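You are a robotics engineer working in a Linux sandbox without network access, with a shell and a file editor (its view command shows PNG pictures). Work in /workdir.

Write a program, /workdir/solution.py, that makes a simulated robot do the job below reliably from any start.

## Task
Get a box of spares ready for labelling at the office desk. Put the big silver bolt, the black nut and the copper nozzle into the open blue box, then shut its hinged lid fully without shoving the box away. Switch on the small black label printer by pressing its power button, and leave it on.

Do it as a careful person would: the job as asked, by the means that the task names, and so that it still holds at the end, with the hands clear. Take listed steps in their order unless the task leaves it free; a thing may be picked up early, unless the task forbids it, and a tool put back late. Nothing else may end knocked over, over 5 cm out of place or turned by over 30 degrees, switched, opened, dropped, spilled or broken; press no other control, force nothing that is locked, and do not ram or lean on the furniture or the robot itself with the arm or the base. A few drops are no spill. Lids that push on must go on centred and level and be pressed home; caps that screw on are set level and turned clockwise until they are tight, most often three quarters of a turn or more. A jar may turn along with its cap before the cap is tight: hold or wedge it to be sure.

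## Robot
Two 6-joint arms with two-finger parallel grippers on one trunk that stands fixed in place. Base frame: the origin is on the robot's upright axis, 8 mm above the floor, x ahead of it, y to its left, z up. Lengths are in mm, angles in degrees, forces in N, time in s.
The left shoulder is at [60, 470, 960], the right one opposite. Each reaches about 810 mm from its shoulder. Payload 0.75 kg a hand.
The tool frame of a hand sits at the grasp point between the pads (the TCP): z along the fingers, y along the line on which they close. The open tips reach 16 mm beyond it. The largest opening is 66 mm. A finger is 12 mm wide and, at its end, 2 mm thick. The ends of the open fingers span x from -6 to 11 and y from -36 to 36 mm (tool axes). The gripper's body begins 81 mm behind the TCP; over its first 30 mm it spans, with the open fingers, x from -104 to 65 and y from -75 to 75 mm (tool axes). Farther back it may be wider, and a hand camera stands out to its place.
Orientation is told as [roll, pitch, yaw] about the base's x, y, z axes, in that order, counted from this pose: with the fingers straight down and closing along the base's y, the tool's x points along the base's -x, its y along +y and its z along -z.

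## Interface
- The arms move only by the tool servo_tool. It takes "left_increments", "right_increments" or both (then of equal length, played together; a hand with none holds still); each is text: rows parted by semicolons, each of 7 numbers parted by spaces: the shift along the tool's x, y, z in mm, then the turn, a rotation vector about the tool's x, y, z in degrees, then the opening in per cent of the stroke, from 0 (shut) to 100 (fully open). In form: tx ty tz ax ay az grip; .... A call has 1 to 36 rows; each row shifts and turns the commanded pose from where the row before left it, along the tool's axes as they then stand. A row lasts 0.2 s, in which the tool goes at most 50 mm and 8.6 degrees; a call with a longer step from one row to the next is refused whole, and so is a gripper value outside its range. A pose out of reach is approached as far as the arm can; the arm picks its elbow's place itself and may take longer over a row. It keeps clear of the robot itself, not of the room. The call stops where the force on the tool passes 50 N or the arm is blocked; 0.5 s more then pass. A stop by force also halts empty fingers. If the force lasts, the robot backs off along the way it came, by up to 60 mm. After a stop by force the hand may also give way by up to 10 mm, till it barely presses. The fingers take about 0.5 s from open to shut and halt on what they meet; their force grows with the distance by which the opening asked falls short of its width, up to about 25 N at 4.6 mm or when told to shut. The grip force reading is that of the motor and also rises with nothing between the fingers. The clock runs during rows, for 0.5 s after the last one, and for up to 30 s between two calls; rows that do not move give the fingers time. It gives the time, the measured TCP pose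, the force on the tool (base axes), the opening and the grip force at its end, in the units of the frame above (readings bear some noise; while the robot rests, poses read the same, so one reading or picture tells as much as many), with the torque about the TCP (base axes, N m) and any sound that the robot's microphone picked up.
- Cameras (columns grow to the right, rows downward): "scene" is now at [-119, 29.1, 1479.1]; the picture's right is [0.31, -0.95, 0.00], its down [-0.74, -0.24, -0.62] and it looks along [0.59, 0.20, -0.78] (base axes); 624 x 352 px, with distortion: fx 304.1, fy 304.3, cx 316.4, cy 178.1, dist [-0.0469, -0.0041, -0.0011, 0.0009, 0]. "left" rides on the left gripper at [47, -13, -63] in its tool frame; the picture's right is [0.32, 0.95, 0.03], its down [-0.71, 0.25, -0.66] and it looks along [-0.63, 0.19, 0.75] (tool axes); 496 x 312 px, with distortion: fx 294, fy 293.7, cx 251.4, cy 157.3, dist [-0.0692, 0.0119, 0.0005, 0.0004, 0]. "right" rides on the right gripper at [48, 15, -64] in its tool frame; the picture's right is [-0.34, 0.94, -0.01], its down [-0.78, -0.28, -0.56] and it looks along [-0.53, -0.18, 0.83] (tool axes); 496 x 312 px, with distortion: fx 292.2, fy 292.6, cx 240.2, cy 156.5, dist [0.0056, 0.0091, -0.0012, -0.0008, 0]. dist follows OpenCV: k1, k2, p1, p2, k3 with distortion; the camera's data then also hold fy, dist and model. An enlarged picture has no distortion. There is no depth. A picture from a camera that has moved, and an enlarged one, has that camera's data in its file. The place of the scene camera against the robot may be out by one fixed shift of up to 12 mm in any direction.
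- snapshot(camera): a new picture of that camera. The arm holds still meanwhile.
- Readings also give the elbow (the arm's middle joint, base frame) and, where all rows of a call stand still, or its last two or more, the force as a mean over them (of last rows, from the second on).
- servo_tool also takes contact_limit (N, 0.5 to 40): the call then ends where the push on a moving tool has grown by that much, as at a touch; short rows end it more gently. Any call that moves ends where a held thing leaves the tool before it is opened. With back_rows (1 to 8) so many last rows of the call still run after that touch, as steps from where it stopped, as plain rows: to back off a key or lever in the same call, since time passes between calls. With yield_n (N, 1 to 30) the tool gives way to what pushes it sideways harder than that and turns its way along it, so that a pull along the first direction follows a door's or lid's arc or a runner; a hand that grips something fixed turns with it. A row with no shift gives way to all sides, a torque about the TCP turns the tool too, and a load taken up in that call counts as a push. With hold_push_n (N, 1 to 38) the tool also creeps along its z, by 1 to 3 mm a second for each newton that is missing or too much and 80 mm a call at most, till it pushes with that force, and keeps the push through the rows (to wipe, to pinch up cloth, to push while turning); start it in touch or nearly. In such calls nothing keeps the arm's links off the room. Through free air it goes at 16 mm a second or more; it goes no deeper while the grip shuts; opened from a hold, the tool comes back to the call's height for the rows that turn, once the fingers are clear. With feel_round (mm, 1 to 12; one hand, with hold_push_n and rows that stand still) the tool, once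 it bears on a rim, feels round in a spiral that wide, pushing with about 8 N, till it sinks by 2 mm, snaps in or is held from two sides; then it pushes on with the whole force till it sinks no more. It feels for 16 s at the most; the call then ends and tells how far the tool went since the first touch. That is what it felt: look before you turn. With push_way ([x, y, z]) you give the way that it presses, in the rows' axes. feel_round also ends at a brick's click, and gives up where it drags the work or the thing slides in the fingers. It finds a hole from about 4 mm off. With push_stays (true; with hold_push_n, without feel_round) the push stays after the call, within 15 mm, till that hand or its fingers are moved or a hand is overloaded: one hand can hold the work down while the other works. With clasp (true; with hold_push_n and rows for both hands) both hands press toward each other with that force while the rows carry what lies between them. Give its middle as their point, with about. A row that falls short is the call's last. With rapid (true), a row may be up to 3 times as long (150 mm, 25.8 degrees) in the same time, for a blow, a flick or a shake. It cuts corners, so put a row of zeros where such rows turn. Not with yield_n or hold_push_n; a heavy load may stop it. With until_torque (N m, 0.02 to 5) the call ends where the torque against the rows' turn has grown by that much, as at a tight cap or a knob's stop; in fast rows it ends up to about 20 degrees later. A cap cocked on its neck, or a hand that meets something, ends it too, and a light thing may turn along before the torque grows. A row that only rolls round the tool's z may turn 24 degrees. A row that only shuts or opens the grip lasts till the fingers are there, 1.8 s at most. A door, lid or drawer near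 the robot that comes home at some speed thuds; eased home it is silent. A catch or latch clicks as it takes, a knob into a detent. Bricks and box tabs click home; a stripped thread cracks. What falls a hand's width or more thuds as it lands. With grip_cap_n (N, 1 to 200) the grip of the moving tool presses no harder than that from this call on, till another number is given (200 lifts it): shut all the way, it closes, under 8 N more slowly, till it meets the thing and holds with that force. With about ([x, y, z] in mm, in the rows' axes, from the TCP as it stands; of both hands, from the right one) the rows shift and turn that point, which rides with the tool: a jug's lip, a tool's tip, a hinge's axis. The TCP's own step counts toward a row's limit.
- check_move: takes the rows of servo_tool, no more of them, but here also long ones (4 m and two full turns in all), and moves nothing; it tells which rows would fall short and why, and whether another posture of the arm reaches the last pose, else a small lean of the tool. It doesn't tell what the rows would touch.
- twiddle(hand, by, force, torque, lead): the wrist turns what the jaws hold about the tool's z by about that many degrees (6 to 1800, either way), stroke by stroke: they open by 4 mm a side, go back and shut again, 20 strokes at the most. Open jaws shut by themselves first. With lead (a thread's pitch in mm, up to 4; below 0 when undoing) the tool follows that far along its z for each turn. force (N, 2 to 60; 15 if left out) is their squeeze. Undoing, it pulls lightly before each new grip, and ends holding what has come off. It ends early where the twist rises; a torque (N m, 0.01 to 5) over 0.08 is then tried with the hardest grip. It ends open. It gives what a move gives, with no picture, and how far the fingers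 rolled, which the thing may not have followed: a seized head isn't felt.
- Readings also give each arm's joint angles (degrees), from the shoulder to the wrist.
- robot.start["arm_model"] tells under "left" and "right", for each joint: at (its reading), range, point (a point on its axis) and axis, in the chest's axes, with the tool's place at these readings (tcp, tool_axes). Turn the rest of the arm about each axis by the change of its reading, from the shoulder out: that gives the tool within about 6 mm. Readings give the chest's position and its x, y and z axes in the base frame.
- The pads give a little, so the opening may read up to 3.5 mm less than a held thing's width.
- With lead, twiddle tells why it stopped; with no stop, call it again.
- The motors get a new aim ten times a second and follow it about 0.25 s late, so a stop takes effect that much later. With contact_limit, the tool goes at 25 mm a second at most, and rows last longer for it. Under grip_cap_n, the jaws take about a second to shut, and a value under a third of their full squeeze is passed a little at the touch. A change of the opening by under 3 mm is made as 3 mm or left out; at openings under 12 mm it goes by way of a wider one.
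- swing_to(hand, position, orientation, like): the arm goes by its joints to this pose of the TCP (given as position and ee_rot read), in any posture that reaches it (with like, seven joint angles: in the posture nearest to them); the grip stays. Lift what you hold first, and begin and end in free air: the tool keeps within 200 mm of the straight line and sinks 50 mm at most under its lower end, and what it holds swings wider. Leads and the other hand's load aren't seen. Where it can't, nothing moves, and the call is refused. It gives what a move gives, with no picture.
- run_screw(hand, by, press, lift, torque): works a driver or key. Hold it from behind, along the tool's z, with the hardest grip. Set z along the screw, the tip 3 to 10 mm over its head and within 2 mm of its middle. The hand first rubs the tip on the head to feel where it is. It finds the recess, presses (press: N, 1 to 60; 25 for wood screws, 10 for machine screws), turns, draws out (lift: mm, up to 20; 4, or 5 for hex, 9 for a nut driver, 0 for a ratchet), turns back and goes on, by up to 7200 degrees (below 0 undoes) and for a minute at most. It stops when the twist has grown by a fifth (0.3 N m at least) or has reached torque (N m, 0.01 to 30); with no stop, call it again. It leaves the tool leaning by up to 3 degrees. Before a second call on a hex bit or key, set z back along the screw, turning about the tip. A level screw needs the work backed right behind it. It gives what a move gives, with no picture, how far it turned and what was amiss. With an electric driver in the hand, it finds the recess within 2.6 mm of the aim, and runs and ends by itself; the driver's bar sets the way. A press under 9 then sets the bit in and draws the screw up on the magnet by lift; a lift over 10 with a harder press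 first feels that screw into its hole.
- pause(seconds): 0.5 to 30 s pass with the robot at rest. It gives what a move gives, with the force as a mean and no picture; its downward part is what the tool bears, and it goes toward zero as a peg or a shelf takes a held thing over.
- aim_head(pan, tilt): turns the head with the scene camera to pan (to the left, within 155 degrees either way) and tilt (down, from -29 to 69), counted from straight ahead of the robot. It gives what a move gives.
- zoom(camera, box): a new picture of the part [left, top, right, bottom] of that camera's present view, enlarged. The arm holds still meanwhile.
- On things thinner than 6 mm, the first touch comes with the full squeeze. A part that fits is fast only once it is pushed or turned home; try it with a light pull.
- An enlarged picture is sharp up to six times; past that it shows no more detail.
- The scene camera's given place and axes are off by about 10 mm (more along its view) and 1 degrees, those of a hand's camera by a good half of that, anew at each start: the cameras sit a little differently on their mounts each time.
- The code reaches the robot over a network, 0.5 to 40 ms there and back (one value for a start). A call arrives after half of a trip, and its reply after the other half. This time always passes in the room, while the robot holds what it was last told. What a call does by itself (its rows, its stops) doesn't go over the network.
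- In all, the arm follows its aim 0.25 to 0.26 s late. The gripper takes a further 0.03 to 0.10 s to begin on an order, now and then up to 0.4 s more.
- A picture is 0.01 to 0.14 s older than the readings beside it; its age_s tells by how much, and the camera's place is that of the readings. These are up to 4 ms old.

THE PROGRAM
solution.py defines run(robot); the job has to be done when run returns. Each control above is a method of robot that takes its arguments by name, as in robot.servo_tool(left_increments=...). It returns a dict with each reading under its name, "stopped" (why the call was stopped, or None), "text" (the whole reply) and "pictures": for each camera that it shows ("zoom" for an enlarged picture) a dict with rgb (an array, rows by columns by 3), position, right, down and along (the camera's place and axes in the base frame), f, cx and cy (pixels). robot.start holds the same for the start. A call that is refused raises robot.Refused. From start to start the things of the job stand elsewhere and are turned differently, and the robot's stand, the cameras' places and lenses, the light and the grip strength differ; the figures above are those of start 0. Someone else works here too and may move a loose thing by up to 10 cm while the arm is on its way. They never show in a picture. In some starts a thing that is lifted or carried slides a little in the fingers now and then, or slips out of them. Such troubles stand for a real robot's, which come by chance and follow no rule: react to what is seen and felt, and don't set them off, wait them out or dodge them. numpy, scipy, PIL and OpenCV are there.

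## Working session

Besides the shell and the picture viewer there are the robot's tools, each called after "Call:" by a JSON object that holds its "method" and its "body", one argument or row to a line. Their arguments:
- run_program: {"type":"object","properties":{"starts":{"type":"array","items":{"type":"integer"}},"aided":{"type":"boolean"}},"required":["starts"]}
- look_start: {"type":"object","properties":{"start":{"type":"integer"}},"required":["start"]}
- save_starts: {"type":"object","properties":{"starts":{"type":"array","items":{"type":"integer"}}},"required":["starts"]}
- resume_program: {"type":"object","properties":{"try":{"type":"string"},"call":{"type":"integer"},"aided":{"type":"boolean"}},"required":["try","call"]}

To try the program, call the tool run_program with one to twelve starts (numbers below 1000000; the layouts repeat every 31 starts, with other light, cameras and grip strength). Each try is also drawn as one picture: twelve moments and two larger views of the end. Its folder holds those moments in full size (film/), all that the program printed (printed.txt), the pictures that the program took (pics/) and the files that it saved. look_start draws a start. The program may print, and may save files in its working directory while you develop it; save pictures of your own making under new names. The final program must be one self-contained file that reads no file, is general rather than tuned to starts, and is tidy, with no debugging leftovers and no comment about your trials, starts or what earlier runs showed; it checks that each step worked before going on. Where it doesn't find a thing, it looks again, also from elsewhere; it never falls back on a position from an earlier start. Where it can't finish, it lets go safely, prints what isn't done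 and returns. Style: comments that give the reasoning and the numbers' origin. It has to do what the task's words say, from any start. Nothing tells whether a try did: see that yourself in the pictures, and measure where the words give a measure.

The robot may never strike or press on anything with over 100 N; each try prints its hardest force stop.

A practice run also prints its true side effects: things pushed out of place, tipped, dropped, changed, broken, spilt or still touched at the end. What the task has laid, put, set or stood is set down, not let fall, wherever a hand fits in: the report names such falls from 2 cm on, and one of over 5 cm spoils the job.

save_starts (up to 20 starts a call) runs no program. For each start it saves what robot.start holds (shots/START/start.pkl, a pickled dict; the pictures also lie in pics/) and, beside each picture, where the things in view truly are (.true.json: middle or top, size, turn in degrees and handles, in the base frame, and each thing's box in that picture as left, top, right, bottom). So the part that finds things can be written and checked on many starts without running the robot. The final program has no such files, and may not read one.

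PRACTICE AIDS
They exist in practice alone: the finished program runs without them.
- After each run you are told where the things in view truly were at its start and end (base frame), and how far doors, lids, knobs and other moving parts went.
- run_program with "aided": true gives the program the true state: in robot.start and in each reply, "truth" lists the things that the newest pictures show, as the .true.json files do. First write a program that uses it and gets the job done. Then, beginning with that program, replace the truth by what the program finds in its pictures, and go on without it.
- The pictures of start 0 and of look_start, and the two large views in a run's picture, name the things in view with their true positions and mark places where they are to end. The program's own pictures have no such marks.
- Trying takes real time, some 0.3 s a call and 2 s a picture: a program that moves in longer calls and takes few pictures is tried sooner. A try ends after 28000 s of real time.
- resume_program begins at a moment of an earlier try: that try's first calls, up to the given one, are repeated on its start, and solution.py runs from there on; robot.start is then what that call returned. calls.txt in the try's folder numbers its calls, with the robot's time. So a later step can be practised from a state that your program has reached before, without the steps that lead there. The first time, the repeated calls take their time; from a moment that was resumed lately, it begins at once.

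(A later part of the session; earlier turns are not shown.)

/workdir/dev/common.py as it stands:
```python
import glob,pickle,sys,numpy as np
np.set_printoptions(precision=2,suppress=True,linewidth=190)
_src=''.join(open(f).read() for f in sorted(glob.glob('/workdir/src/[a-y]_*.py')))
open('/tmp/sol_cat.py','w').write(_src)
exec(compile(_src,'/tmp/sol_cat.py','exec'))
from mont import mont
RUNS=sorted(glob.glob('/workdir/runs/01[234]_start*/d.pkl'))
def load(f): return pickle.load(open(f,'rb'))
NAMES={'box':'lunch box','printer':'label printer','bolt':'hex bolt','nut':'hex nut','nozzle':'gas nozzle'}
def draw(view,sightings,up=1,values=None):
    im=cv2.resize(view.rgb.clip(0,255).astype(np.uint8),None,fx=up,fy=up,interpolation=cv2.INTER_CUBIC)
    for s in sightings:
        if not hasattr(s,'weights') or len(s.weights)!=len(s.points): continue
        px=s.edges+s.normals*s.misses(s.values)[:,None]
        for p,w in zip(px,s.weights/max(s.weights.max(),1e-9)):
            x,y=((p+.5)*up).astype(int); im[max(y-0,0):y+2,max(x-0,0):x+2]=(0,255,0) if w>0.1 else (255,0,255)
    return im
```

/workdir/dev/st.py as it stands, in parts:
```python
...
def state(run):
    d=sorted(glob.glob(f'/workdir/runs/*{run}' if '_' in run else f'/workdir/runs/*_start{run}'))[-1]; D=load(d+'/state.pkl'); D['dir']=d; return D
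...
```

```bash
cd /workdir; cat src/g_room.py; cat src/i_scout.py
```

```text
# ---------------------------------------------------------------------------- keeping clear

# The plate that bears the arms and their feet on it, as the head camera shows them; its mast.
ROBOT_BLOCKS = [block((-255, -607, 775), (181, 607, 838)),
                block((-140, 370, 830), (162, 570, 860)), block((-140, -570, 830), (162, -370, 860)),
                block((-10, 400, 830), (130, 540, 985)), block((-10, -540, 830), (130, -400, 985))]
MAST = block((-260, -70, 830), (-80, 70, 1550))


def finger_balls(opening, side):
    """Balls (x, y, z, radius) that fill one finger, a wedge that widens by 1 in 3 from its end."""
    balls = []
    for back in (1, 6, 12, 19, 27, 37, 49, 63, 76):
        half_width = 5.5 + 0.33 * min(back, 63) - 0.5 * max(back - 63, 0)
        half_thick = 1.2 + 0.175 * min(back, 63)
        across = (-1, 0, 1) if back < 45 else (-1, 1)
        balls += [(TIP[0] + k * (half_width - half_thick), side * (opening / 2 + half_thick),
                   TIP[2] - back, 1.15 * half_thick) for k in across]
    return np.array(balls)


def body_balls(hand):
    """Balls that fill the rail, hand camera, motor, the bracket on the far side, and the wrist."""
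    aside = 15 * SENSE[hand]
    rail = [(x, y, -83, 20) for x in (-9, 9) for y in (-60, -30, 0, 30, 60)]
    return np.array(rail + [(56, aside, -72, 18), (35, aside, -82, 11), (-6, 0, -115, 33),
                            (-55, 0, -125, 18), (-84, -9, -114, 27), (-84, 9, -114, 27),
                            (0, 0, -160, 38), (0, 0, -200, 40)], float)


def arm_balls(hand, joints, in_tool):
    """Middles (..., n, 3) and radii of the balls `in_tool` and then of the arm's links."""
    tcp, axes, elbow = forward(hand, joints)
    wrist = tcp - axes[..., 2] * WRIST_TO_TCP
    links = [wrist + (elbow - wrist) * share for share in (0.16, 0.32, 0.5, 0.68, 0.84, 1)]
    middles = tcp[..., None, :] + in_tool[:, :3] @ np.swapaxes(axes, -1, -2)
    return (np.concatenate([middles, np.stack(links, axis=-2)], axis=-2),
            np.r_[in_tool[:, 3], np.full(len(links), 38.0)])


def arm_blocks(hand, joints):
    """Blocks round the upper arm, the forearm, the gripper's body and the fingers."""
    tcp, axes, elbow = forward(hand, joints)
    wrist = tcp - axes[:, 2] * WRIST_TO_TCP
    upper = turn(2, SENSE[hand] * joints[0]) @ turn(1, joints[1])
    crank = SHOULDER[hand] + upper[:, 2] * ((elbow - SHOULDER[hand]) @ upper[:, 2])
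    links = [((a + b) / 2, np.c_[unit(b - a), upper[:, 1], np.cross(unit(b - a), upper[:, 1])],
              np.array([length(b - a) / 2 + 32, half, half]))
             for a, b, half in ((SHOULDER[hand], crank, 24), (crank, elbow, 38), (elbow, wrist, 36))]
    gripper = [block((-35, -35, -235), (35, 35, -95)), block((-112, -38, -145), (0, 38, -87)),
               block((-30, -80, -103), (30, 80, -60)), block((0, -32, -92), (74, 32, -54)),
               block((-18, -52, -60), (18, 52, 16))]
    return links + moved_blocks(gripper, axes, tcp)


def distance_to(blocks, points):
    """Distance of each point to the nearest block; below zero inside one."""
    flat = points.reshape(-1, 3).astype(np.float32)
    nearest = np.full(len(flat), 1e4, np.float32)
    for middle, axes, half in blocks:
        x, y, z = np.abs(np.float32(axes.T) @ (flat - np.float32(middle)).T) - np.float32(half)[:, None]
        outside = np.sqrt(np.maximum(x, 0) ** 2 + np.maximum(y, 0) ** 2 + np.maximum(z, 0) ** 2)
        nearest = np.minimum(nearest, outside + np.minimum(np.maximum(np.maximum(x, y), z), 0))
    return nearest.reshape(points.shape[:-1])


class Room:
    """The free space for one hand with a given opening and load.

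    Walls are not looked for. Instead the hand keeps within FENCE of the lines from its shoulder
    to the things, which stand on the near half of a desk that is some 750 mm deep.
    """
    FENCE = 370.0

    def __init__(self, hand, blocks, desk, sites, opening, load=None, floor=-np.inf, fingers=(-1, 1)):
        self.hand, self.blocks = hand, blocks + ROBOT_BLOCKS + [MAST]
        self.spokes = (np.reshape(sites, (-1, 3)) - SHOULDER[hand])[:, :2]
        low = [finger_balls(opening, side) for side in fingers] + ([] if load is None else [load])
        self.in_tool = np.vstack(low + [body_balls(hand)])
        self.low_count = sum(map(len, low))
        # Fingers and load may go down to `floor`; all else stays over what lies flat on the desk.
        self.floors = floor, max(floor, desk + 8)

    def clearance(self, joints, more_blocks=()):
        middles, radii = arm_balls(self.hand, joints, self.in_tool)
        floors = np.where(np.arange(len(radii)) < self.low_count, *self.floors)
        gaps = np.minimum(distance_to(self.blocks + list(more_blocks), middles), middles[..., 2] - floors) - radii
        if len(self.spokes):
            out = (middles[..., ::6, None, :] - SHOULDER[self.hand])[..., :2]
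            along = np.clip((out * self.spokes).sum(-1) / length(self.spokes) ** 2, 0, 1)
            stray = length(out - along[..., None] * self.spokes).min(-1)
            gaps[..., ::6] = np.minimum(gaps[..., ::6], np.maximum(self.FENCE - stray, 480 - length(out[..., 0, :])) - 50)
        return gaps.min(-1)

    def marks(self, joints):
        """Three far-apart points of the hand, whose travel measures a move."""
        marks = np.array([(0, 0, 16, 0), (-90, 60, -100, 0), (-90, -60, -100, 0)], float)
        return arm_balls(self.hand, joints, marks)[0][..., :3, :]

    def stride(self, start, goal, step, max_turn=6.0):
        """Postures from start to goal, so close that no part of the hand goes over `step` each."""
        fine = np.linspace(start, goal, 9)
        way = length(np.diff(self.marks(fine), axis=0)).max(-1).sum()
        count = int(max(way / step, np.abs(goal - start).max() / max_turn)) + 1
        return np.linspace(start, goal, count + 1)

    def paced(self, stations):
        """The way through the stations as one posture a row, slower where it passes near things.

        The joints trail unequally: at full pace the hand strays from its line by 10 mm and more.
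        """
        path = []
        for start, goal in zip(stations, stations[1:]):
            way = self.stride(start, goal, 30)
            gaps = self.clearance(way)
            for k, gap in enumerate(np.minimum(gaps[:-1], gaps[1:])):
                rows = 1 + (gap < 35) + (gap < 20)
                path += list(np.linspace(way[k], way[k + 1], rows + 1)[1:])
            path.append(goal)  # once more, so that the trailing arm does not cut the corner
        return path


class Route:
    """Finds a way between two postures, by growing a tree of free moves from each till they meet."""

    def __init__(self, room, start, goal, rng):
        self.room, self.ends, self.rng = room, np.array([start, goal]), rng
        self.end_marks, self.end_gaps = room.marks(self.ends), room.clearance(self.ends)
        self.margin = None

    def _advance(self, start, aim):
        """How far the straight move toward `aim` gets, and whether that is all the way."""
        way = self.room.stride(start, aim, 10)
        # The ends may be tighter than the margin; the need grows with the distance from them.
        away = length(self.room.marks(way)[:, None] - self.end_marks).max(-1)
        need = self.end_gaps - 2 + self.margin * np.maximum(away - 30, 0) / 160
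        need = np.minimum(need.min(-1), self.margin)
        barred = np.flatnonzero(self.room.clearance(way[1:]) < need[1:])
        return (way[int(0.8 * barred[0])], False) if len(barred) else (aim, True)

    def _grow(self):
        trees = [[[end]] for end in self.ends]  # a branch is the chain of postures from its root
        for count in range(500):
            # The aims scatter round the postures between the ends, more of them above than below.
            scatter = self.rng.normal(size=6) * [12, 12, 16, 14, 18, 25] + [0, -8, 0, 0, 8, 0]
            shares = np.clip(self.rng.normal(self.rng.uniform(), 0.5, 6), 0, 1)
            aim = ([1 - shares, shares] * self.ends).sum(0) + scatter * self.rng.uniform(0.2, 2.2)
            aim, chains = np.clip(aim, JOINT_LOW, JOINT_HIGH), {}
            for side in (count % 2, 1 - count % 2):
                nearest = np.argmin(length(np.array([chain[-1] for chain in trees[side]]) - aim))
                aim, met = self._advance(trees[side][nearest][-1], aim)
                chains[side] = trees[side][nearest] + [aim]
                trees[side].append(chains[side])
            if met:
                return chains[0] + chains[1][-2::-1]
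        return None

    def _taut(self, stations):
        """The same way backward, with its corners cut as far as they are free."""
        path = [stations[0]] + [posture for a, b in zip(stations, stations[1:])
                                for posture in self.room.stride(a, b, 40)[1:]]
        kept = [len(path) - 1]
        while kept[-1]:
            kept.append(next((k for k in range(kept[-1] - 1)
                              if self._advance(path[kept[-1]], path[k])[1]), kept[-1] - 1))
        return np.array(path)[kept]

    def _cost(self, stations):
        """Short and easy ways are better, and low ones, in case a load slips."""
        marks = self.room.marks(np.vstack(np.linspace(stations[:-1], stations[1:], 5, axis=1)))
        return (length(np.diff(marks, axis=0)).mean(-1).sum() + 2 * marks[:, 0, 2].max()
                + 8 * np.minimum(strain(stations[1:-1]), 30).sum())

    def _eased(self, stations):
        """Nudge the inner stations at random, and keep what helps."""
        cost = self._cost(stations)
        for _ in range(150 * (len(stations) - 2)):
            k, trial = self.rng.integers(1, len(stations) - 1), stations.copy()
            trial[k] = np.clip(self.rng.normal(trial[k], 4), JOINT_LOW, JOINT_HIGH)
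            if self._cost(trial) < cost and all(self._advance(trial[near], trial[k])[1] for near in (k - 1, k + 1)):
                stations, cost = trial, self._cost(trial)
        return stations

    def stations(self):
        """Postures between which the joints can move straight, or None."""
        for self.margin in (30, 18, 10):
            if self._advance(*self.ends)[1]:
                return self.ends
            ways = [self._taut(self._taut(way)) for way in itertools.islice(iter(self._grow, None), 4)]
            if ways:
                return min(map(self._eased, ways), key=self._cost)
        return None


def tightness(clearance, least=3.0, ample=16.0):
    """Cost of a clearance: none when ample, rising as it shrinks, inf under the least."""
    return np.where(clearance >= least, 0.25 * np.maximum(ample - clearance, 0) ** 2, np.inf)


def cheapest(costs, further_costs, ceiling=np.inf):
    """Index and total of the best candidate. The dear further costs are reckoned only as needed."""
    order = np.argsort(costs)
    order = order[np.isfinite(costs[order])]
    best = None
    for first in range(0, len(order), 200):
        batch = order[first:first + 200]
        if costs[batch[0]] >= ceiling:
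            break
        totals = np.nan_to_num(costs[batch] + further_costs(batch), nan=np.inf, posinf=np.inf)
        if totals.min() < ceiling:
            best, ceiling = batch[totals.argmin()], totals.min()
    return best, ceiling


# ---------------------------------------------------------------------------- getting about and looking

class Scout:
    """Takes the arms from place to place, and finds things with the three cameras."""

    def __init__(self, robot):
        self.robot, self.world = robot, World()
        self.arms = {hand: Arm(robot, self.world, hand) for hand in HANDS}
        self.planner = Planner(self.world, self.arms)
        self.rng = np.random.default_rng(0)
        self.parked, self.calibrated = set(), set()
        self.whole = {}  # each camera's latest whole picture
        self.first = {camera: self.picture(camera) for camera in ("scene",) + HANDS}

    def picture(self, camera, middle=None, radius=None):
        """A whole picture, or the part of it within `radius` of a point, enlarged up to six times."""
        size = np.array(self.robot.start["pictures"][camera]["rgb"].shape[1::-1])
        centre = half = size / 2
        if middle is not None:
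            whole = self.whole[camera]
            (pixel,), (depth,) = whole.project(middle[None], *self.world.camera(whole))
            half = half * np.clip(radius * whole.focal / max(depth, 1) / half[1], 1 / 6, 1)
            centre = np.clip(pixel, half, size - half)
        box = np.round(np.r_[centre - half, centre + half]).astype(int).tolist()
        arm = self.arms.get(camera)
        view = View(camera, self.robot.zoom(camera=camera, box=box)["pictures"]["zoom"], arm and arm.readings)
        self.world.admit(view)
        view.screens = ROBOT_BLOCKS + self.planner.other_arms(camera)
        if middle is None:
            self.whole[camera] = view
            if arm:
                self.world.fit_fingers(view, arm.width)
        if arm:
            self.world.mask_fingers(view, arm.width)
            if arm.held:
                tcp, axes = arm.pose
                view.screens += [(tcp + axes @ ball[:3], axes, np.full(3, ball[3] + 3)) for ball in arm.held.load]
        return view

    def head_picture(self, middle, radius):
        whole = self.whole["scene"]
        if not whole.in_sight(whole.project(middle[None], *self.world.camera(whole))[0], 25)[0]:
            way = middle - whole.eye
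            self.robot.aim_head(pan=float(np.clip(bearing(way), -150, 150)),
                                tilt=float(min(np.degrees(np.arctan2(-way[2], length(way[:2]))), 68)))
            self.world.turn_head()
            self.picture("scene")
        return self.picture("scene", middle, radius)

    def travel(self, hand, joints):
        """Go round all that is known to a posture."""
        arm, world = self.arms[hand], self.world
        # Until box and printer are found, keep higher than they stand.
        over = 60 if world.box.found and world.printer.found else 150 if world.box.found else 210
        lowest = min(arm.pose[0][2], forward(hand, joints)[0][2])
        room = self.planner.room(hand, arm.width, more=self.planner.other_arms(hand),
                                 load=arm.held and arm.held.load, floor=np.clip(lowest - 55, world.desk, world.desk + over))
        arm.anchor()
        stations = Route(room, arm.joints, joints, self.rng).stations()
        if stations is None:
            raise Setback(f"no free way for the {hand} hand")
        self.parked.discard(hand)
        if not (arm.follow(room.paced(stations)) and arm.settle(joints)):
            raise Setback(f"the {hand} arm was stopped: {arm.reply['stopped']}")

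    def park(self, hand, spots, weights):
        self.travel(hand, self.planner.park(hand, self.whole["scene"].eye, spots, weights))
        self.parked.add(hand)

    def withdraw(self, hands):
        """Fold arms away from the things."""
        for hand in hands:
            if hand not in self.parked and self.world.sites:
                spots = np.vstack([site + ring(60, 30) for site in self.world.sites])
                self.park(hand, spots, np.ones(len(spots)))

    def hand_picture(self, hand, points, distances, **options):
        """Bring a hand's camera to where it sees the points, and take a picture."""
        self.withdraw(set(HANDS) - {hand})
        arm = self.arms[hand]
        plan = self.planner.view(hand, self.whole[hand] if arm.held else self.first[hand], points, distances, **options)
        if plan is None:
            raise Setback(f"the {hand} hand finds no place to look from")
        self.travel(hand, plan.joints)
        if not arm.held:
            arm.grip(FULL_OPENING)
        return self.picture(hand)

    def recognise(self, view, thing, about, within):
        """Look for a thing near a spot; the likely candidates get an enlarged picture each.

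        Gives the spots of those that are too much hidden to tell.
        """
        likely = [one for one in candidates(self.world, view, thing, about, within) if one.promises]
        hunches = []
        for sighting in likely[:2]:
            spot, span = np.r_[sighting.values[:2], self.world.desk], thing.shape.span
            closer = self.picture(view.camera, spot + thing.shape.height * UP, 35 + 0.65 * span)
            if discover(self.world, closer, thing, spot, span):
                break
            if sighting.seen < 0.9 and sighting.ground > 0.7:
                hunches.append(spot)
        return hunches

    def resight(self, view, thing):
        """Whether a picture shows a thing where it was, or else shifted by a hand's breadth."""
        return (confirm(self.world, view, thing) is thing.sighting
                or discover(self.world, view, thing, thing.origin, SHIFTED))

    def calibrate(self, hand, mark):
        """Three pictures of a big thing, with the wrist turned differently, tell the arm's errors."""
        if hand in self.calibrated:
            return
        world, sighted = self.world, 0
        self.find(mark)
        for roll, twist in ((-25, -70), (25, 0), (25, 70), (-15, 0), (0, -35), (0, 35)):
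            view = self.hand_picture(
                hand, mark.corners(), (340, 420, 520), but=[mark], floor=150,
                facing=unit(UP - 0.3 * mark.axes[:, 1]),
                wish=lambda joints: 0.25 * np.abs(joints[:, [3, 5]] - (roll, twist)).sum(-1))
            if discover(world, view, mark, mark.origin, SHIFTED, unmoved=True):
                sighted += 1
                for thing in world.things:
                    if thing.found and thing is not mark:
                        confirm(world, view, thing)
            if sighted == 3:
                break
        if sighted < 2:
            mark.forget()
            raise Setback(f"the {hand} hand does not see the {mark.name}")
        self.calibrated.add(hand)

    def search_picture(self, thing, spots, by_hand):
        """A picture of some spots on the desk, or None if no hand gets there."""
        world, middle = self.world, spots.mean(0)
        if not by_hand:
            return self.head_picture(middle, 100 + thing.shape.span)
        hand = nearer_hands(middle)[0]
        marks = [mark for mark in (world.box, world.printer) if mark.found]
        self.calibrate(hand, min(marks, key=lambda mark: length(mark.origin - SHOULDER[hand])))
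        try:
            return self.hand_picture(hand, spots, (330, 420, 500), floor=150)
        except Setback:
            return None

    def search(self, thing, about, spread):
        """Comb the desk round a spot, always where the thing is likeliest to lie unseen.

        The head looks first, twice over with the arms folded another way; then the hands do.
        """
        world = self.world
        x, y = grid(range(-520, 521, 40), range(-520, 521, 40))
        spots = np.c_[about[0] + x, about[1] + y, np.full(len(x), world.desk + 20)]
        chances = np.exp(-(x * x + y * y) / spread ** 2) + 0.02 * (np.hypot(x, y) < 520)
        chances *= np.min([length(spots - SHOULDER[hand]) for hand in HANDS], axis=0) < 950
        chances *= distance_to(ROBOT_BLOCKS, spots + 40 * UP) > 0
        bonus = 3.0 * (chances > 0)  # each spot gets it once, for a hunch
        neighbours = length(spots[:, None] - spots) < 150
        fringes = spots + ring(0.6 * min(thing.shape.span, 80), 0, 6)[:, None]
        for by_hand in (False, False, True)[:2 + world.box.found]:
            shown = np.full(len(spots), True)
            if not by_hand:
                eye = self.whole["scene"].eye
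                shown &= ~blocked(ROBOT_BLOCKS + world.blocks(), eye, spots)
                for hand in HANDS:
                    self.park(hand, spots, chances * shown)
                shown &= ~blocked(self.planner.other_arms("scene"), eye, spots)
            for _ in range(10 if by_hand else 6):
                patch = shown & neighbours[np.argmax(neighbours @ (chances * shown))]
                if chances @ patch < 0.04 * chances.sum():
                    break
                patch &= chances > 0.2 * chances[patch].max()
                view = self.search_picture(thing, spots[patch], by_hand)
                chances[patch] *= 0.6 if view else 0.05
                if view is None:
                    continue
                hunches = self.recognise(view, thing, spots[patch].mean(0) - 20 * UP, 400)
                if thing.found:
                    return
                eye, axes = world.camera(view)
                seen = view.in_sight(view.project(fringes, eye, axes)[0])
                chances[(seen & ~blocked(view.screens + world.blocks(), eye, fringes)).all(0)] *= 0.05
                for near in (length(spots - hunch) < 70 for hunch in hunches):
                    chances[near] += bonus[near]
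                    bonus[near] = 0.0
        raise Setback(f"the {thing.name} is not to be seen")

    def find(self, thing):
        """Make sure that a thing's place is known."""
        world, whole = self.world, self.whole["scene"]
        if thing.found:
            return
        if thing.last_seen is not None:
            about, spread = thing.last_seen, SHIFTED
        elif world.box.found:
            about, spread = world.box.origin, 350.0
        else:
            about, spread = whole.cast(whole.size / 2, *world.camera(whole), world.desk), 450.0
        self.recognise(self.head_picture(about, spread), thing, about, 1.3 * spread)
        if not thing.found:
            self.search(thing, about, spread)

    def clear_the_view(self):
        """Fold the arms out of the head camera's picture."""
        world, whole = self.world, self.whole["scene"]
        spots = whole.cast(np.transpose(grid(*np.linspace(0.2, 0.8, 14) * whole.size[:, None])), *world.camera(whole), world.desk)
        for hand in HANDS:
            self.park(hand, spots, 1.0 - blocked(ROBOT_BLOCKS, whole.eye, spots))
```

```bash
cd /workdir; python dev/show.py 3 169:100,104,112,118,119 >/dev/null; python - <<'EOF'
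import sys; sys.path.insert(0,'dev')
from st import *
D=state('169')
for i in (110,111,112):
    r=D['calls'][i-1][2]; print(i,r['time_s'],[ (t['centre'],t.get('tilt')) for t in r.get('truth',[]) if 'nozzle' in t['name']]); 
print(D['calls'][110][2]['text'][:700])
EOF
grep -l "left the tool" runs/*/log.txt | while read f; do echo $f; grep -B2 -A4 "EVENT.*left the tool" $f | cut -c1-150 | grep -E "EVENT|TRUTH|grip|put|pick"; done
```

```text
110 170.5 [([479.0, -37.0, 777.0], 0)]
111 173.1 [([283.0, -274.0, 77.0], 10)]
runs/022_start12/log.txt
 40    70     grip right 18.5
 41    73    EVENT servo_tool stopped in row 6 (right hand): the held thing left the tool; the commanded pose is now the measured one None
runs/026_start18/log.txt
124   154     grip left 21.3
125   156    EVENT servo_tool stopped in row 6 (left hand): the held thing left the tool; the commanded pose is now the measured one None
runs/028_start29/log.txt
 84   116     grip left 30.6
 85   118    EVENT servo_tool stopped in row 5 (left hand): the held thing left the tool; the commanded pose is now the measured one None
runs/034_start169/log.txt
110   170     grip left 20.2
111   173    EVENT servo_tool stopped in row 7 (left hand): the held thing left the tool; the commanded pose is now the measured one thud, thud, thud,
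111   173    TRUTH gas nozzle [283.0, -274.0, 77.0] -> [252.0, -316.0, 112.0] yaw 141.0 tilt 101 
runs/034_start41/log.txt
235   290    TRUTH label printer power button [458.0, -367.0, 859.0] -> [460.0, -332.0, 834.0] yaw None tilt None -0.0
235   290    TRUTH label printer [478.0, -452.0, 821.0] -> [478.0, -423.0, 811.0] yaw 169.0 tilt 4 
236   292    EVENT servo_tool stopped in row 5 (right hand): the held thing left the tool; the commanded pose is now the measured one NoneTraceback (most recent call last):
  File "<stdin>", line 5, in <module>
KeyError: 'time_s'
```

View /workdir/dev/m.png

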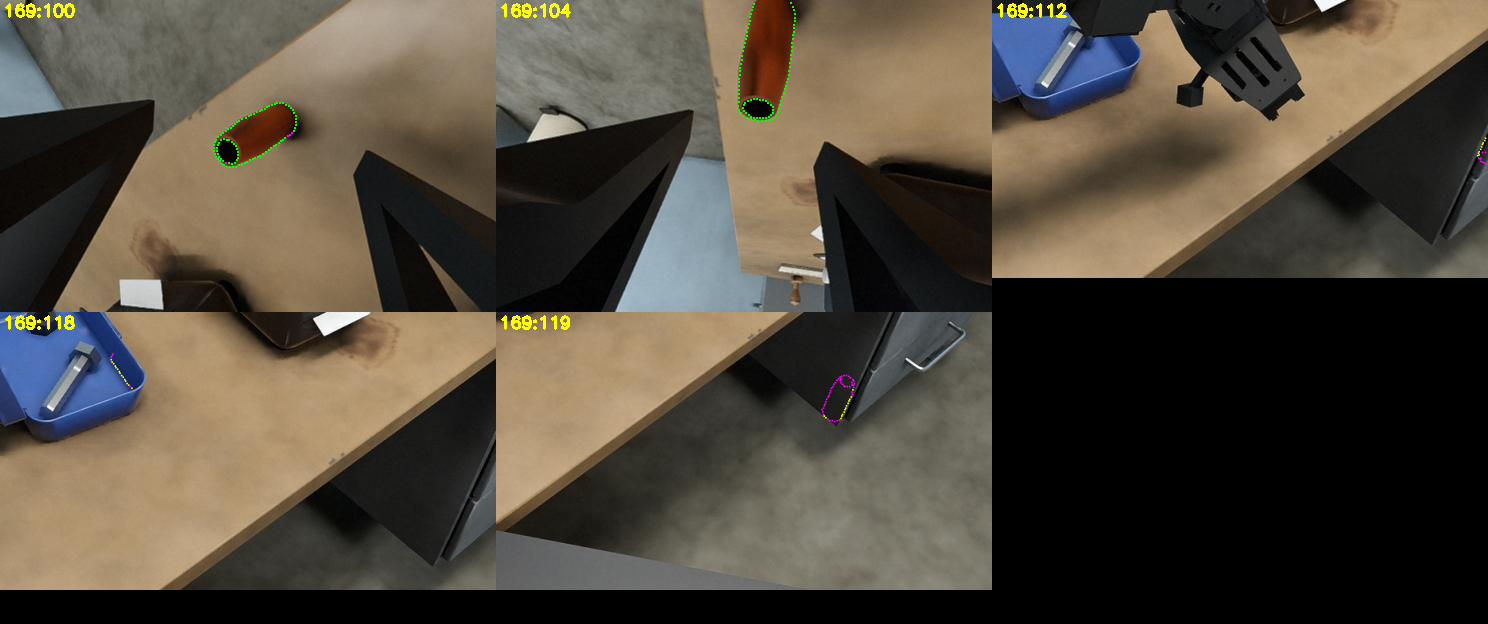

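```bash
cd /workdir; sed -n '/shut_lid/,$p' runs/034_start58/log.txt | cut -c1-190 | grep -v -E "[-+] (bolt|nut|printer|nozzle)|first" | head -42; python dev/st.py 58 150 160 left; python dev/show.py 3 58:148..168 >/dev/null
```

```text
148   189 shut_lid MB 255
148   189 swing_lid MB 255
148   189     sweep ('left', 50, (-100.5, -90))
148   189     sweep None
148   189 inspect left box  MB 255
151   193     + box  L v0.93 m0.93 w0.86 d0.40 c0.84 g0.86 z0.8 [610 136 739 274] lid 106.1/105.5 s1.073 tied err [  7.9 -11.6  -0.6]
151   193     sweep ('left', 50, (-100.5, -90))
156   202     misfit left 0.000
156   202     misfit scene 0.003
156   202    TRUTH hex bolt [637.0, 190.0, 759.0] -> [633.0, 208.0, 759.0] yaw 77.0 tilt 0 
156   202    TRUTH lunch box [602.0, 148.0, 763.0] -> [593.0, 172.0, 763.0] yaw -92.0 tilt 0 
156   202    TRUTH hex nut [586.0, 144.0, 752.0] -> [577.0, 169.0, 752.0] yaw 48.0 tilt 0 
156   202    TRUTH gas nozzle [582.0, 189.0, 773.0] -> [579.0, 213.0, 773.0] yaw 178.0 tilt 0 
156   202    TRUTH lunch box lid [722.0, 158.0, 858.0] -> [616.0, 171.0, 851.0] yaw None tilt None 33.0
157   208 inspect left box  MB 255
157   208    TRUTH lunch box lid [616.0, 171.0, 851.0] -> [616.0, 171.0, 851.0] yaw None tilt None 32.8
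158   209    TRUTH hex nut [577.0, 169.0, 752.0] -> [578.0, 171.0, 752.0] yaw 47.0 tilt 0 
158   209    TRUTH gas nozzle [579.0, 213.0, 773.0] -> [581.0, 214.0, 773.0] yaw 177.0 tilt 0 
158   209    TRUTH lunch box lid [616.0, 171.0, 851.0] -> [714.0, 167.0, 858.0] yaw None tilt None 105.0
163   220     - box L v1.00 m0.33 w0.11 d0.40 c0.42 g0.99 z0.8
163   220     ? box L v1.00 m0.35 w0.16 d0.40 c0.42 g0.98 z0.9 [594.3 156.6 264. ] | L v0.85 m0.32 w0.10 d0.40 c0.46 g0.98 z0.8 [767.6 125.9 189.7] |
166   223     - box L v1.00 m0.00 w0.00 d0.40 c0.18 g0.99 z0.0
166   223     ? box L v1.00 m0.57 w0.21 d0.40 c0.40 g0.94 z0.9 [595.2 169.1 266.7] | L v0.94 m0.37 w0.12 d0.40 c0.48 g0.89 z0.6 [765.8 127.8  86.6] |
166   223   SETBACK in inspect the box is not where it was
166   223 shut_lid MB 255
167   223     ? box S v0.65 m0.88 w0.84 d0.40 c0.58 g0.80 z0.4 [601.6 162.3 266. ] |
168   223     ? box S v0.83 m0.90 w0.84 d0.40 c0.83 g0.74 z0.3 [601.7 162.3 266. ] | S v0.75 m0.41 w0.12 d0.40 c0.64 g0.60 z2.0 [763.8 164.   98.7] |
168   223     + box  S v0.83 m0.90 w0.84 d0.40 c0.83 g0.74 z0.3 [602 162 739 266] lid 105.3/105.3 s1.073 new err [  7.7 -10.7  -0.6]
168   223 swing_lid MB 255
168   223     sweep None
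168   223     sweep None
168   223   SETBACK in swing_lid there is no way to get at the box
168   223 shut_lid MB 255
169   223     ? box S v0.63 m0.88 w0.81 d0.40 c0.55 g0.81 z0.4 [601.7 162.3 266. ] |
170   223     ? box S v0.83 m0.90 w0.84 d0.40 c0.83 g0.74 z0.3 [601.8 162.4 266. ] | S v0.77 m0.43 w0.16 d0.40 c0.63 g0.61 z0.8 [764.5 162.6  97.6] |
170   223     + box  S v0.83 m0.90 w0.84 d0.40 c0.83 g0.74 z0.3 [602 162 739 266] lid 105.4/105.4 s1.073 new err [  7.8 -10.6  -0.6]
170   223 swing_lid MB 255
170   223     sweep None
170   223     sweep None
170   223   SETBACK in swing_lid there is no way to get at the box
170   223 shut_lid MB 255
171   223     ? box S v0.63 m0.88 w0.82 d0.40 c0.55 g0.81 z0.4 [601.7 162.4 266. ] |
150 servo 192.6 5 [ 53.  23.   1.   9. -10.  17.] q [ 42.8  23.5  56.9 -11.   71.1 130.8] p [499.1, 113.3, 1088.6] F [-16.7, 16.3, -11.1] w 65.6 
152 swing 193.6 1 [0. 0. 0. 0. 0. 0.] q [ 42.7  23.5  56.8 -11.   71.2 130.8] p [499.1, 113.7, 1089.4] F [-4.9, 5.7, -6.4] w 65.6 
153 servo 201.2 32 [-50.  24. 204.  81.  21.  89.] q [  1.5  61.1  53.  -94.2 -54.5  95.4] p [721.9, 290.1, 871.9] F [-27.9, 0.6, 6.3] w 65.6 
154 servo 201.9 1 [-28.  -8.  -8.  -1.  -2.   2.] q [  1.6  60.8  53.2 -94.1 -54.1  94.9] p [723.1, 290.2, 874.7] F [27.7, -0.8, -9.9] w 65.6 
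157 servo 207.9 27 [  49. -105.  -80.    1.  -23.   47.] q [ -0.6  56.1  91.6 -62.1 -81.    3.3] p [599.5, 301.7, 847.4] F [16.6, -1.9, -13.8] w 65.9 
158 swing 208.7 1 [0. 0. 0. 0. 0. 0.] q [ -0.8  56.   91.6 -62.4 -81.1   3.1] p [598.8, 302.1, 847.5] F [-3.2, 0.9, -1.1] w 65.9 
159 servo 216.4 36 [  30.   81.   14.  -68.   49. -113.] q [18.9 34.3 72.2  5.8 34.7 82.1] p [653.1, 254.7, 933.9] F [-0.7, 0.6, -8.7] w 65.6 
160 servo 218.1 6 [113.  52. -62. -21.  16. -25.] q [ 24.   28.5  68.1  22.5  62.9 102.4] p [548.3, 177.7, 987.1] F [-1.0, 0.3, -9.2] w 65.6 
```

View /workdir/dev/m.png

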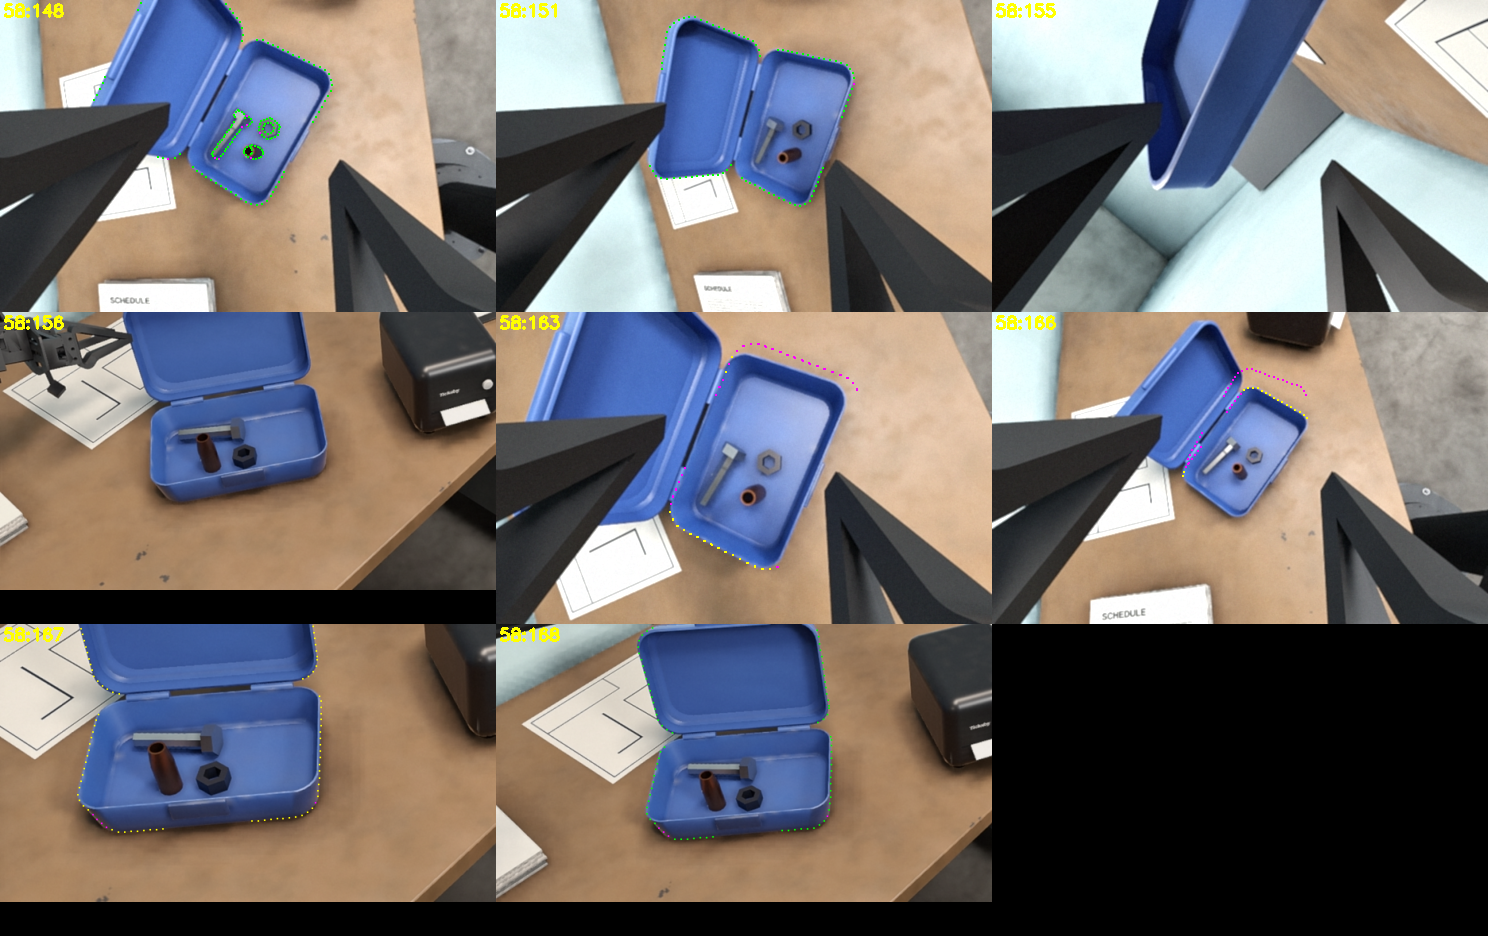

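```bash
cd /workdir; awk '$1>=248 && $1<=326' runs/034_start41/log.txt | cut -c1-150 | grep -v -E "first" | head -60; python dev/show.py 3 41:212,242,248,305..326 >/dev/null
```

```text
248   302     - printer R v0.58 m0.30 w0.22 d0.32 c0.36 g0.72 z0.4
248   302     ? printer R v0.80 m0.67 w0.61 d0.72 c0.64 g0.84 z1.5 [ 477.  -429.4  527.8] |
248   302   SETBACK in inspect the printer is not where it was
248   302 switch_on MB 269
249   302     ? printer S v0.18 m0.92 w0.17 d0.53 c0.14 g1.00 z0.3 [ 476.3 -442.8  311.9] |
249   302 search printer   MB 269
249   302 park left   MB 269
251   305 park right   MB 269
258   317     ? printer S v1.00 m0.63 w0.59 d0.66 c0.68 g0.81 z1.0 [ 480.8 -428.4  526.6] |
259   317     ? printer S v1.00 m0.60 w0.53 d0.67 c0.68 g0.83 z0.6 [ 480.5 -428.5  166. ] |
260   317     ? printer S v1.00 m0.61 w0.55 d0.40 c0.68 g0.82 z0.6 [ 480.5 -429.   706.4] |
261   317     ? printer S v1.00 m0.59 w0.51 d0.65 c0.68 g0.83 z0.5 [ 480.4 -428.6  165.9] |
262   317     ? printer S v1.00 m0.60 w0.57 d0.69 c0.67 g0.81 z1.0 [ 481.  -428.4  167. ] |
263   317     ? printer S v1.00 m0.59 w0.50 d0.65 c0.68 g0.83 z0.6 [ 480.3 -428.6  525.9] |
264   317     ? printer S v1.00 m0.63 w0.59 d0.40 c0.68 g0.82 z0.8 [ 480.  -428.4  706.8] |
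265   317     ? printer S v1.00 m0.59 w0.51 d0.65 c0.68 g0.83 z0.5 [ 480.3 -428.6  165.9] |
266   317     ? printer S v1.00 m0.59 w0.54 d0.67 c0.67 g0.83 z1.1 [ 480.8 -428.3  166.7] |
267   317     ? printer S v1.00 m0.59 w0.50 d0.65 c0.68 g0.83 z0.5 [ 480.3 -428.6  165.9] |
268   317     ? printer S v1.00 m0.62 w0.56 d0.67 c0.72 g0.82 z0.7 [ 480.6 -428.   166.6] |
269   317     ? printer S v1.00 m0.59 w0.51 d0.65 c0.68 g0.83 z0.6 [ 480.4 -428.6  525.9] |
269   317 park left   MB 269
271   331 park right   MB 269
275   336     ? printer S v0.98 m0.60 w0.49 d0.40 c0.74 g0.82 z1.4 [ 479.7 -427.   346.2] |
276   336     ? printer S v1.00 m0.58 w0.50 d0.64 c0.70 g0.83 z0.5 [ 480.3 -428.6  165.8] |
277   336     ? printer S v1.00 m0.58 w0.50 d0.67 c0.69 g0.82 z0.9 [ 481.  -428.6  166.4] |
278   336     ? printer S v1.00 m0.59 w0.52 d0.64 c0.70 g0.84 z0.6 [ 480.3 -428.6  525.9] |
279   336     ? printer S v1.00 m0.62 w0.54 d0.40 c0.68 g0.83 z0.6 [ 480.3 -428.9  346.1] |
280   336     ? printer S v1.00 m0.59 w0.50 d0.64 c0.70 g0.83 z0.5 [ 480.3 -428.6  525.8] |
281   336     ? printer S v1.00 m0.61 w0.50 d0.40 c0.74 g0.81 z0.9 [ 479.8 -427.7  346.3] |
282   336     ? printer S v1.00 m0.60 w0.52 d0.66 c0.70 g0.83 z0.6 [ 480.3 -428.6  525.8] |
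283   336     ? printer S v1.00 m0.60 w0.51 d0.40 c0.72 g0.81 z0.7 [ 480.  -428.2  706.4] |
284   336     ? printer S v1.00 m0.59 w0.51 d0.65 c0.70 g0.83 z0.5 [ 480.3 -428.6  165.8] |
285   336     ? printer S v1.00 m0.58 w0.45 d0.40 c0.68 g0.83 z0.4 [ 480.4 -429.4  345.5] |
286   336     ? printer S v1.00 m0.60 w0.51 d0.65 c0.70 g0.83 z0.6 [ 480.3 -428.7  165.8] |
289   354     ? printer R v0.24 m0.63 w0.18 d0.40 c0.28 g0.00 z0.3 [643.3 315.6 258.7] |
293   360     ? printer R v0.42 m0.50 w0.20 d0.40 c0.11 g0.38 z0.3 [ 213.6 -535.2  269. ] |
298   369     ? printer R v0.45 m0.66 w0.59 d0.40 c0.34 g0.72 z3.1 [ 483.8 -433.5  348.5] |
299   369     ? printer R v0.46 m0.63 w0.53 d0.70 c0.30 g0.76 z0.6 [ 475.8 -426.5  167.3] |
303   374     ? printer R v0.84 m0.85 w0.74 d0.40 c0.73 g0.92 z1.4 [ 475.  -426.9  348.8] |
304   374     ? printer R v0.85 m0.84 w0.74 d0.40 c0.73 g0.93 z1.6 [ 475.  -427.   348.7] |
304   374     + printer  R v0.85 m0.84 w0.74 d0.40 c0.73 g0.93 z1.6 [ 475 -427  743  349]  s0.999 new err [-3.  -4.   3.3]
304   374     button None
304   374     button ('right', 9, np.float64(0.0), 53)
304   374 inspect right printer  MB 269
310   383     - printer R v1.00 m0.24 w0.19 d0.20 c0.27 g0.36 z0.3
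310   383     ? printer R v0.95 m0.53 w0.47 d0.40 c0.21 g0.42 z1.6 [ 468.  -411.3  168.2] |
315   388     - printer R v1.00 m0.61 w0.56 d0.34 c0.53 g0.94 z0.4
315   388     ? printer R v1.00 m0.85 w0.80 d0.40 c0.54 g0.95 z1.0 [ 474.7 -420.6  528.2] | R v0.86 m0.28 w0.15 d0.40 c0.55 g0.31 z0.3 [ 304.7 -230.4 
315   388     + printer  R v1.00 m0.85 w0.80 d0.40 c0.54 g0.95 z1.0 [ 475 -426  744  528]  s0.998 tied err [-2.7 -3.   3.9]
315   388   SETBACK in lamp_is_lit the printer's front is not in sight
315   388 switch_on MB 269
315   388     button None
315   388     button ('right', 29, np.float64(-40.0), 64)
315   388 inspect right printer  MB 269
318   396     - printer R v0.77 m0.53 w0.43 d0.70 c0.37 g0.72 z1.6
318   396     ? printer R v0.77 m0.58 w0.48 d0.40 c0.37 g0.73 z0.8 [ 476.6 -425.8  348.2] |
324   401     - printer R v0.95 m0.58 w0.52 d0.70 c0.46 g0.83 z1.9
324   401     ? printer R v0.92 m0.70 w0.58 d0.40 c0.43 g0.84 z0.2 [ 475.2 -422.6  350.6] |
324   401   SETBACK in inspect the printer is not where it was
324   401 switch_on MB 269
```

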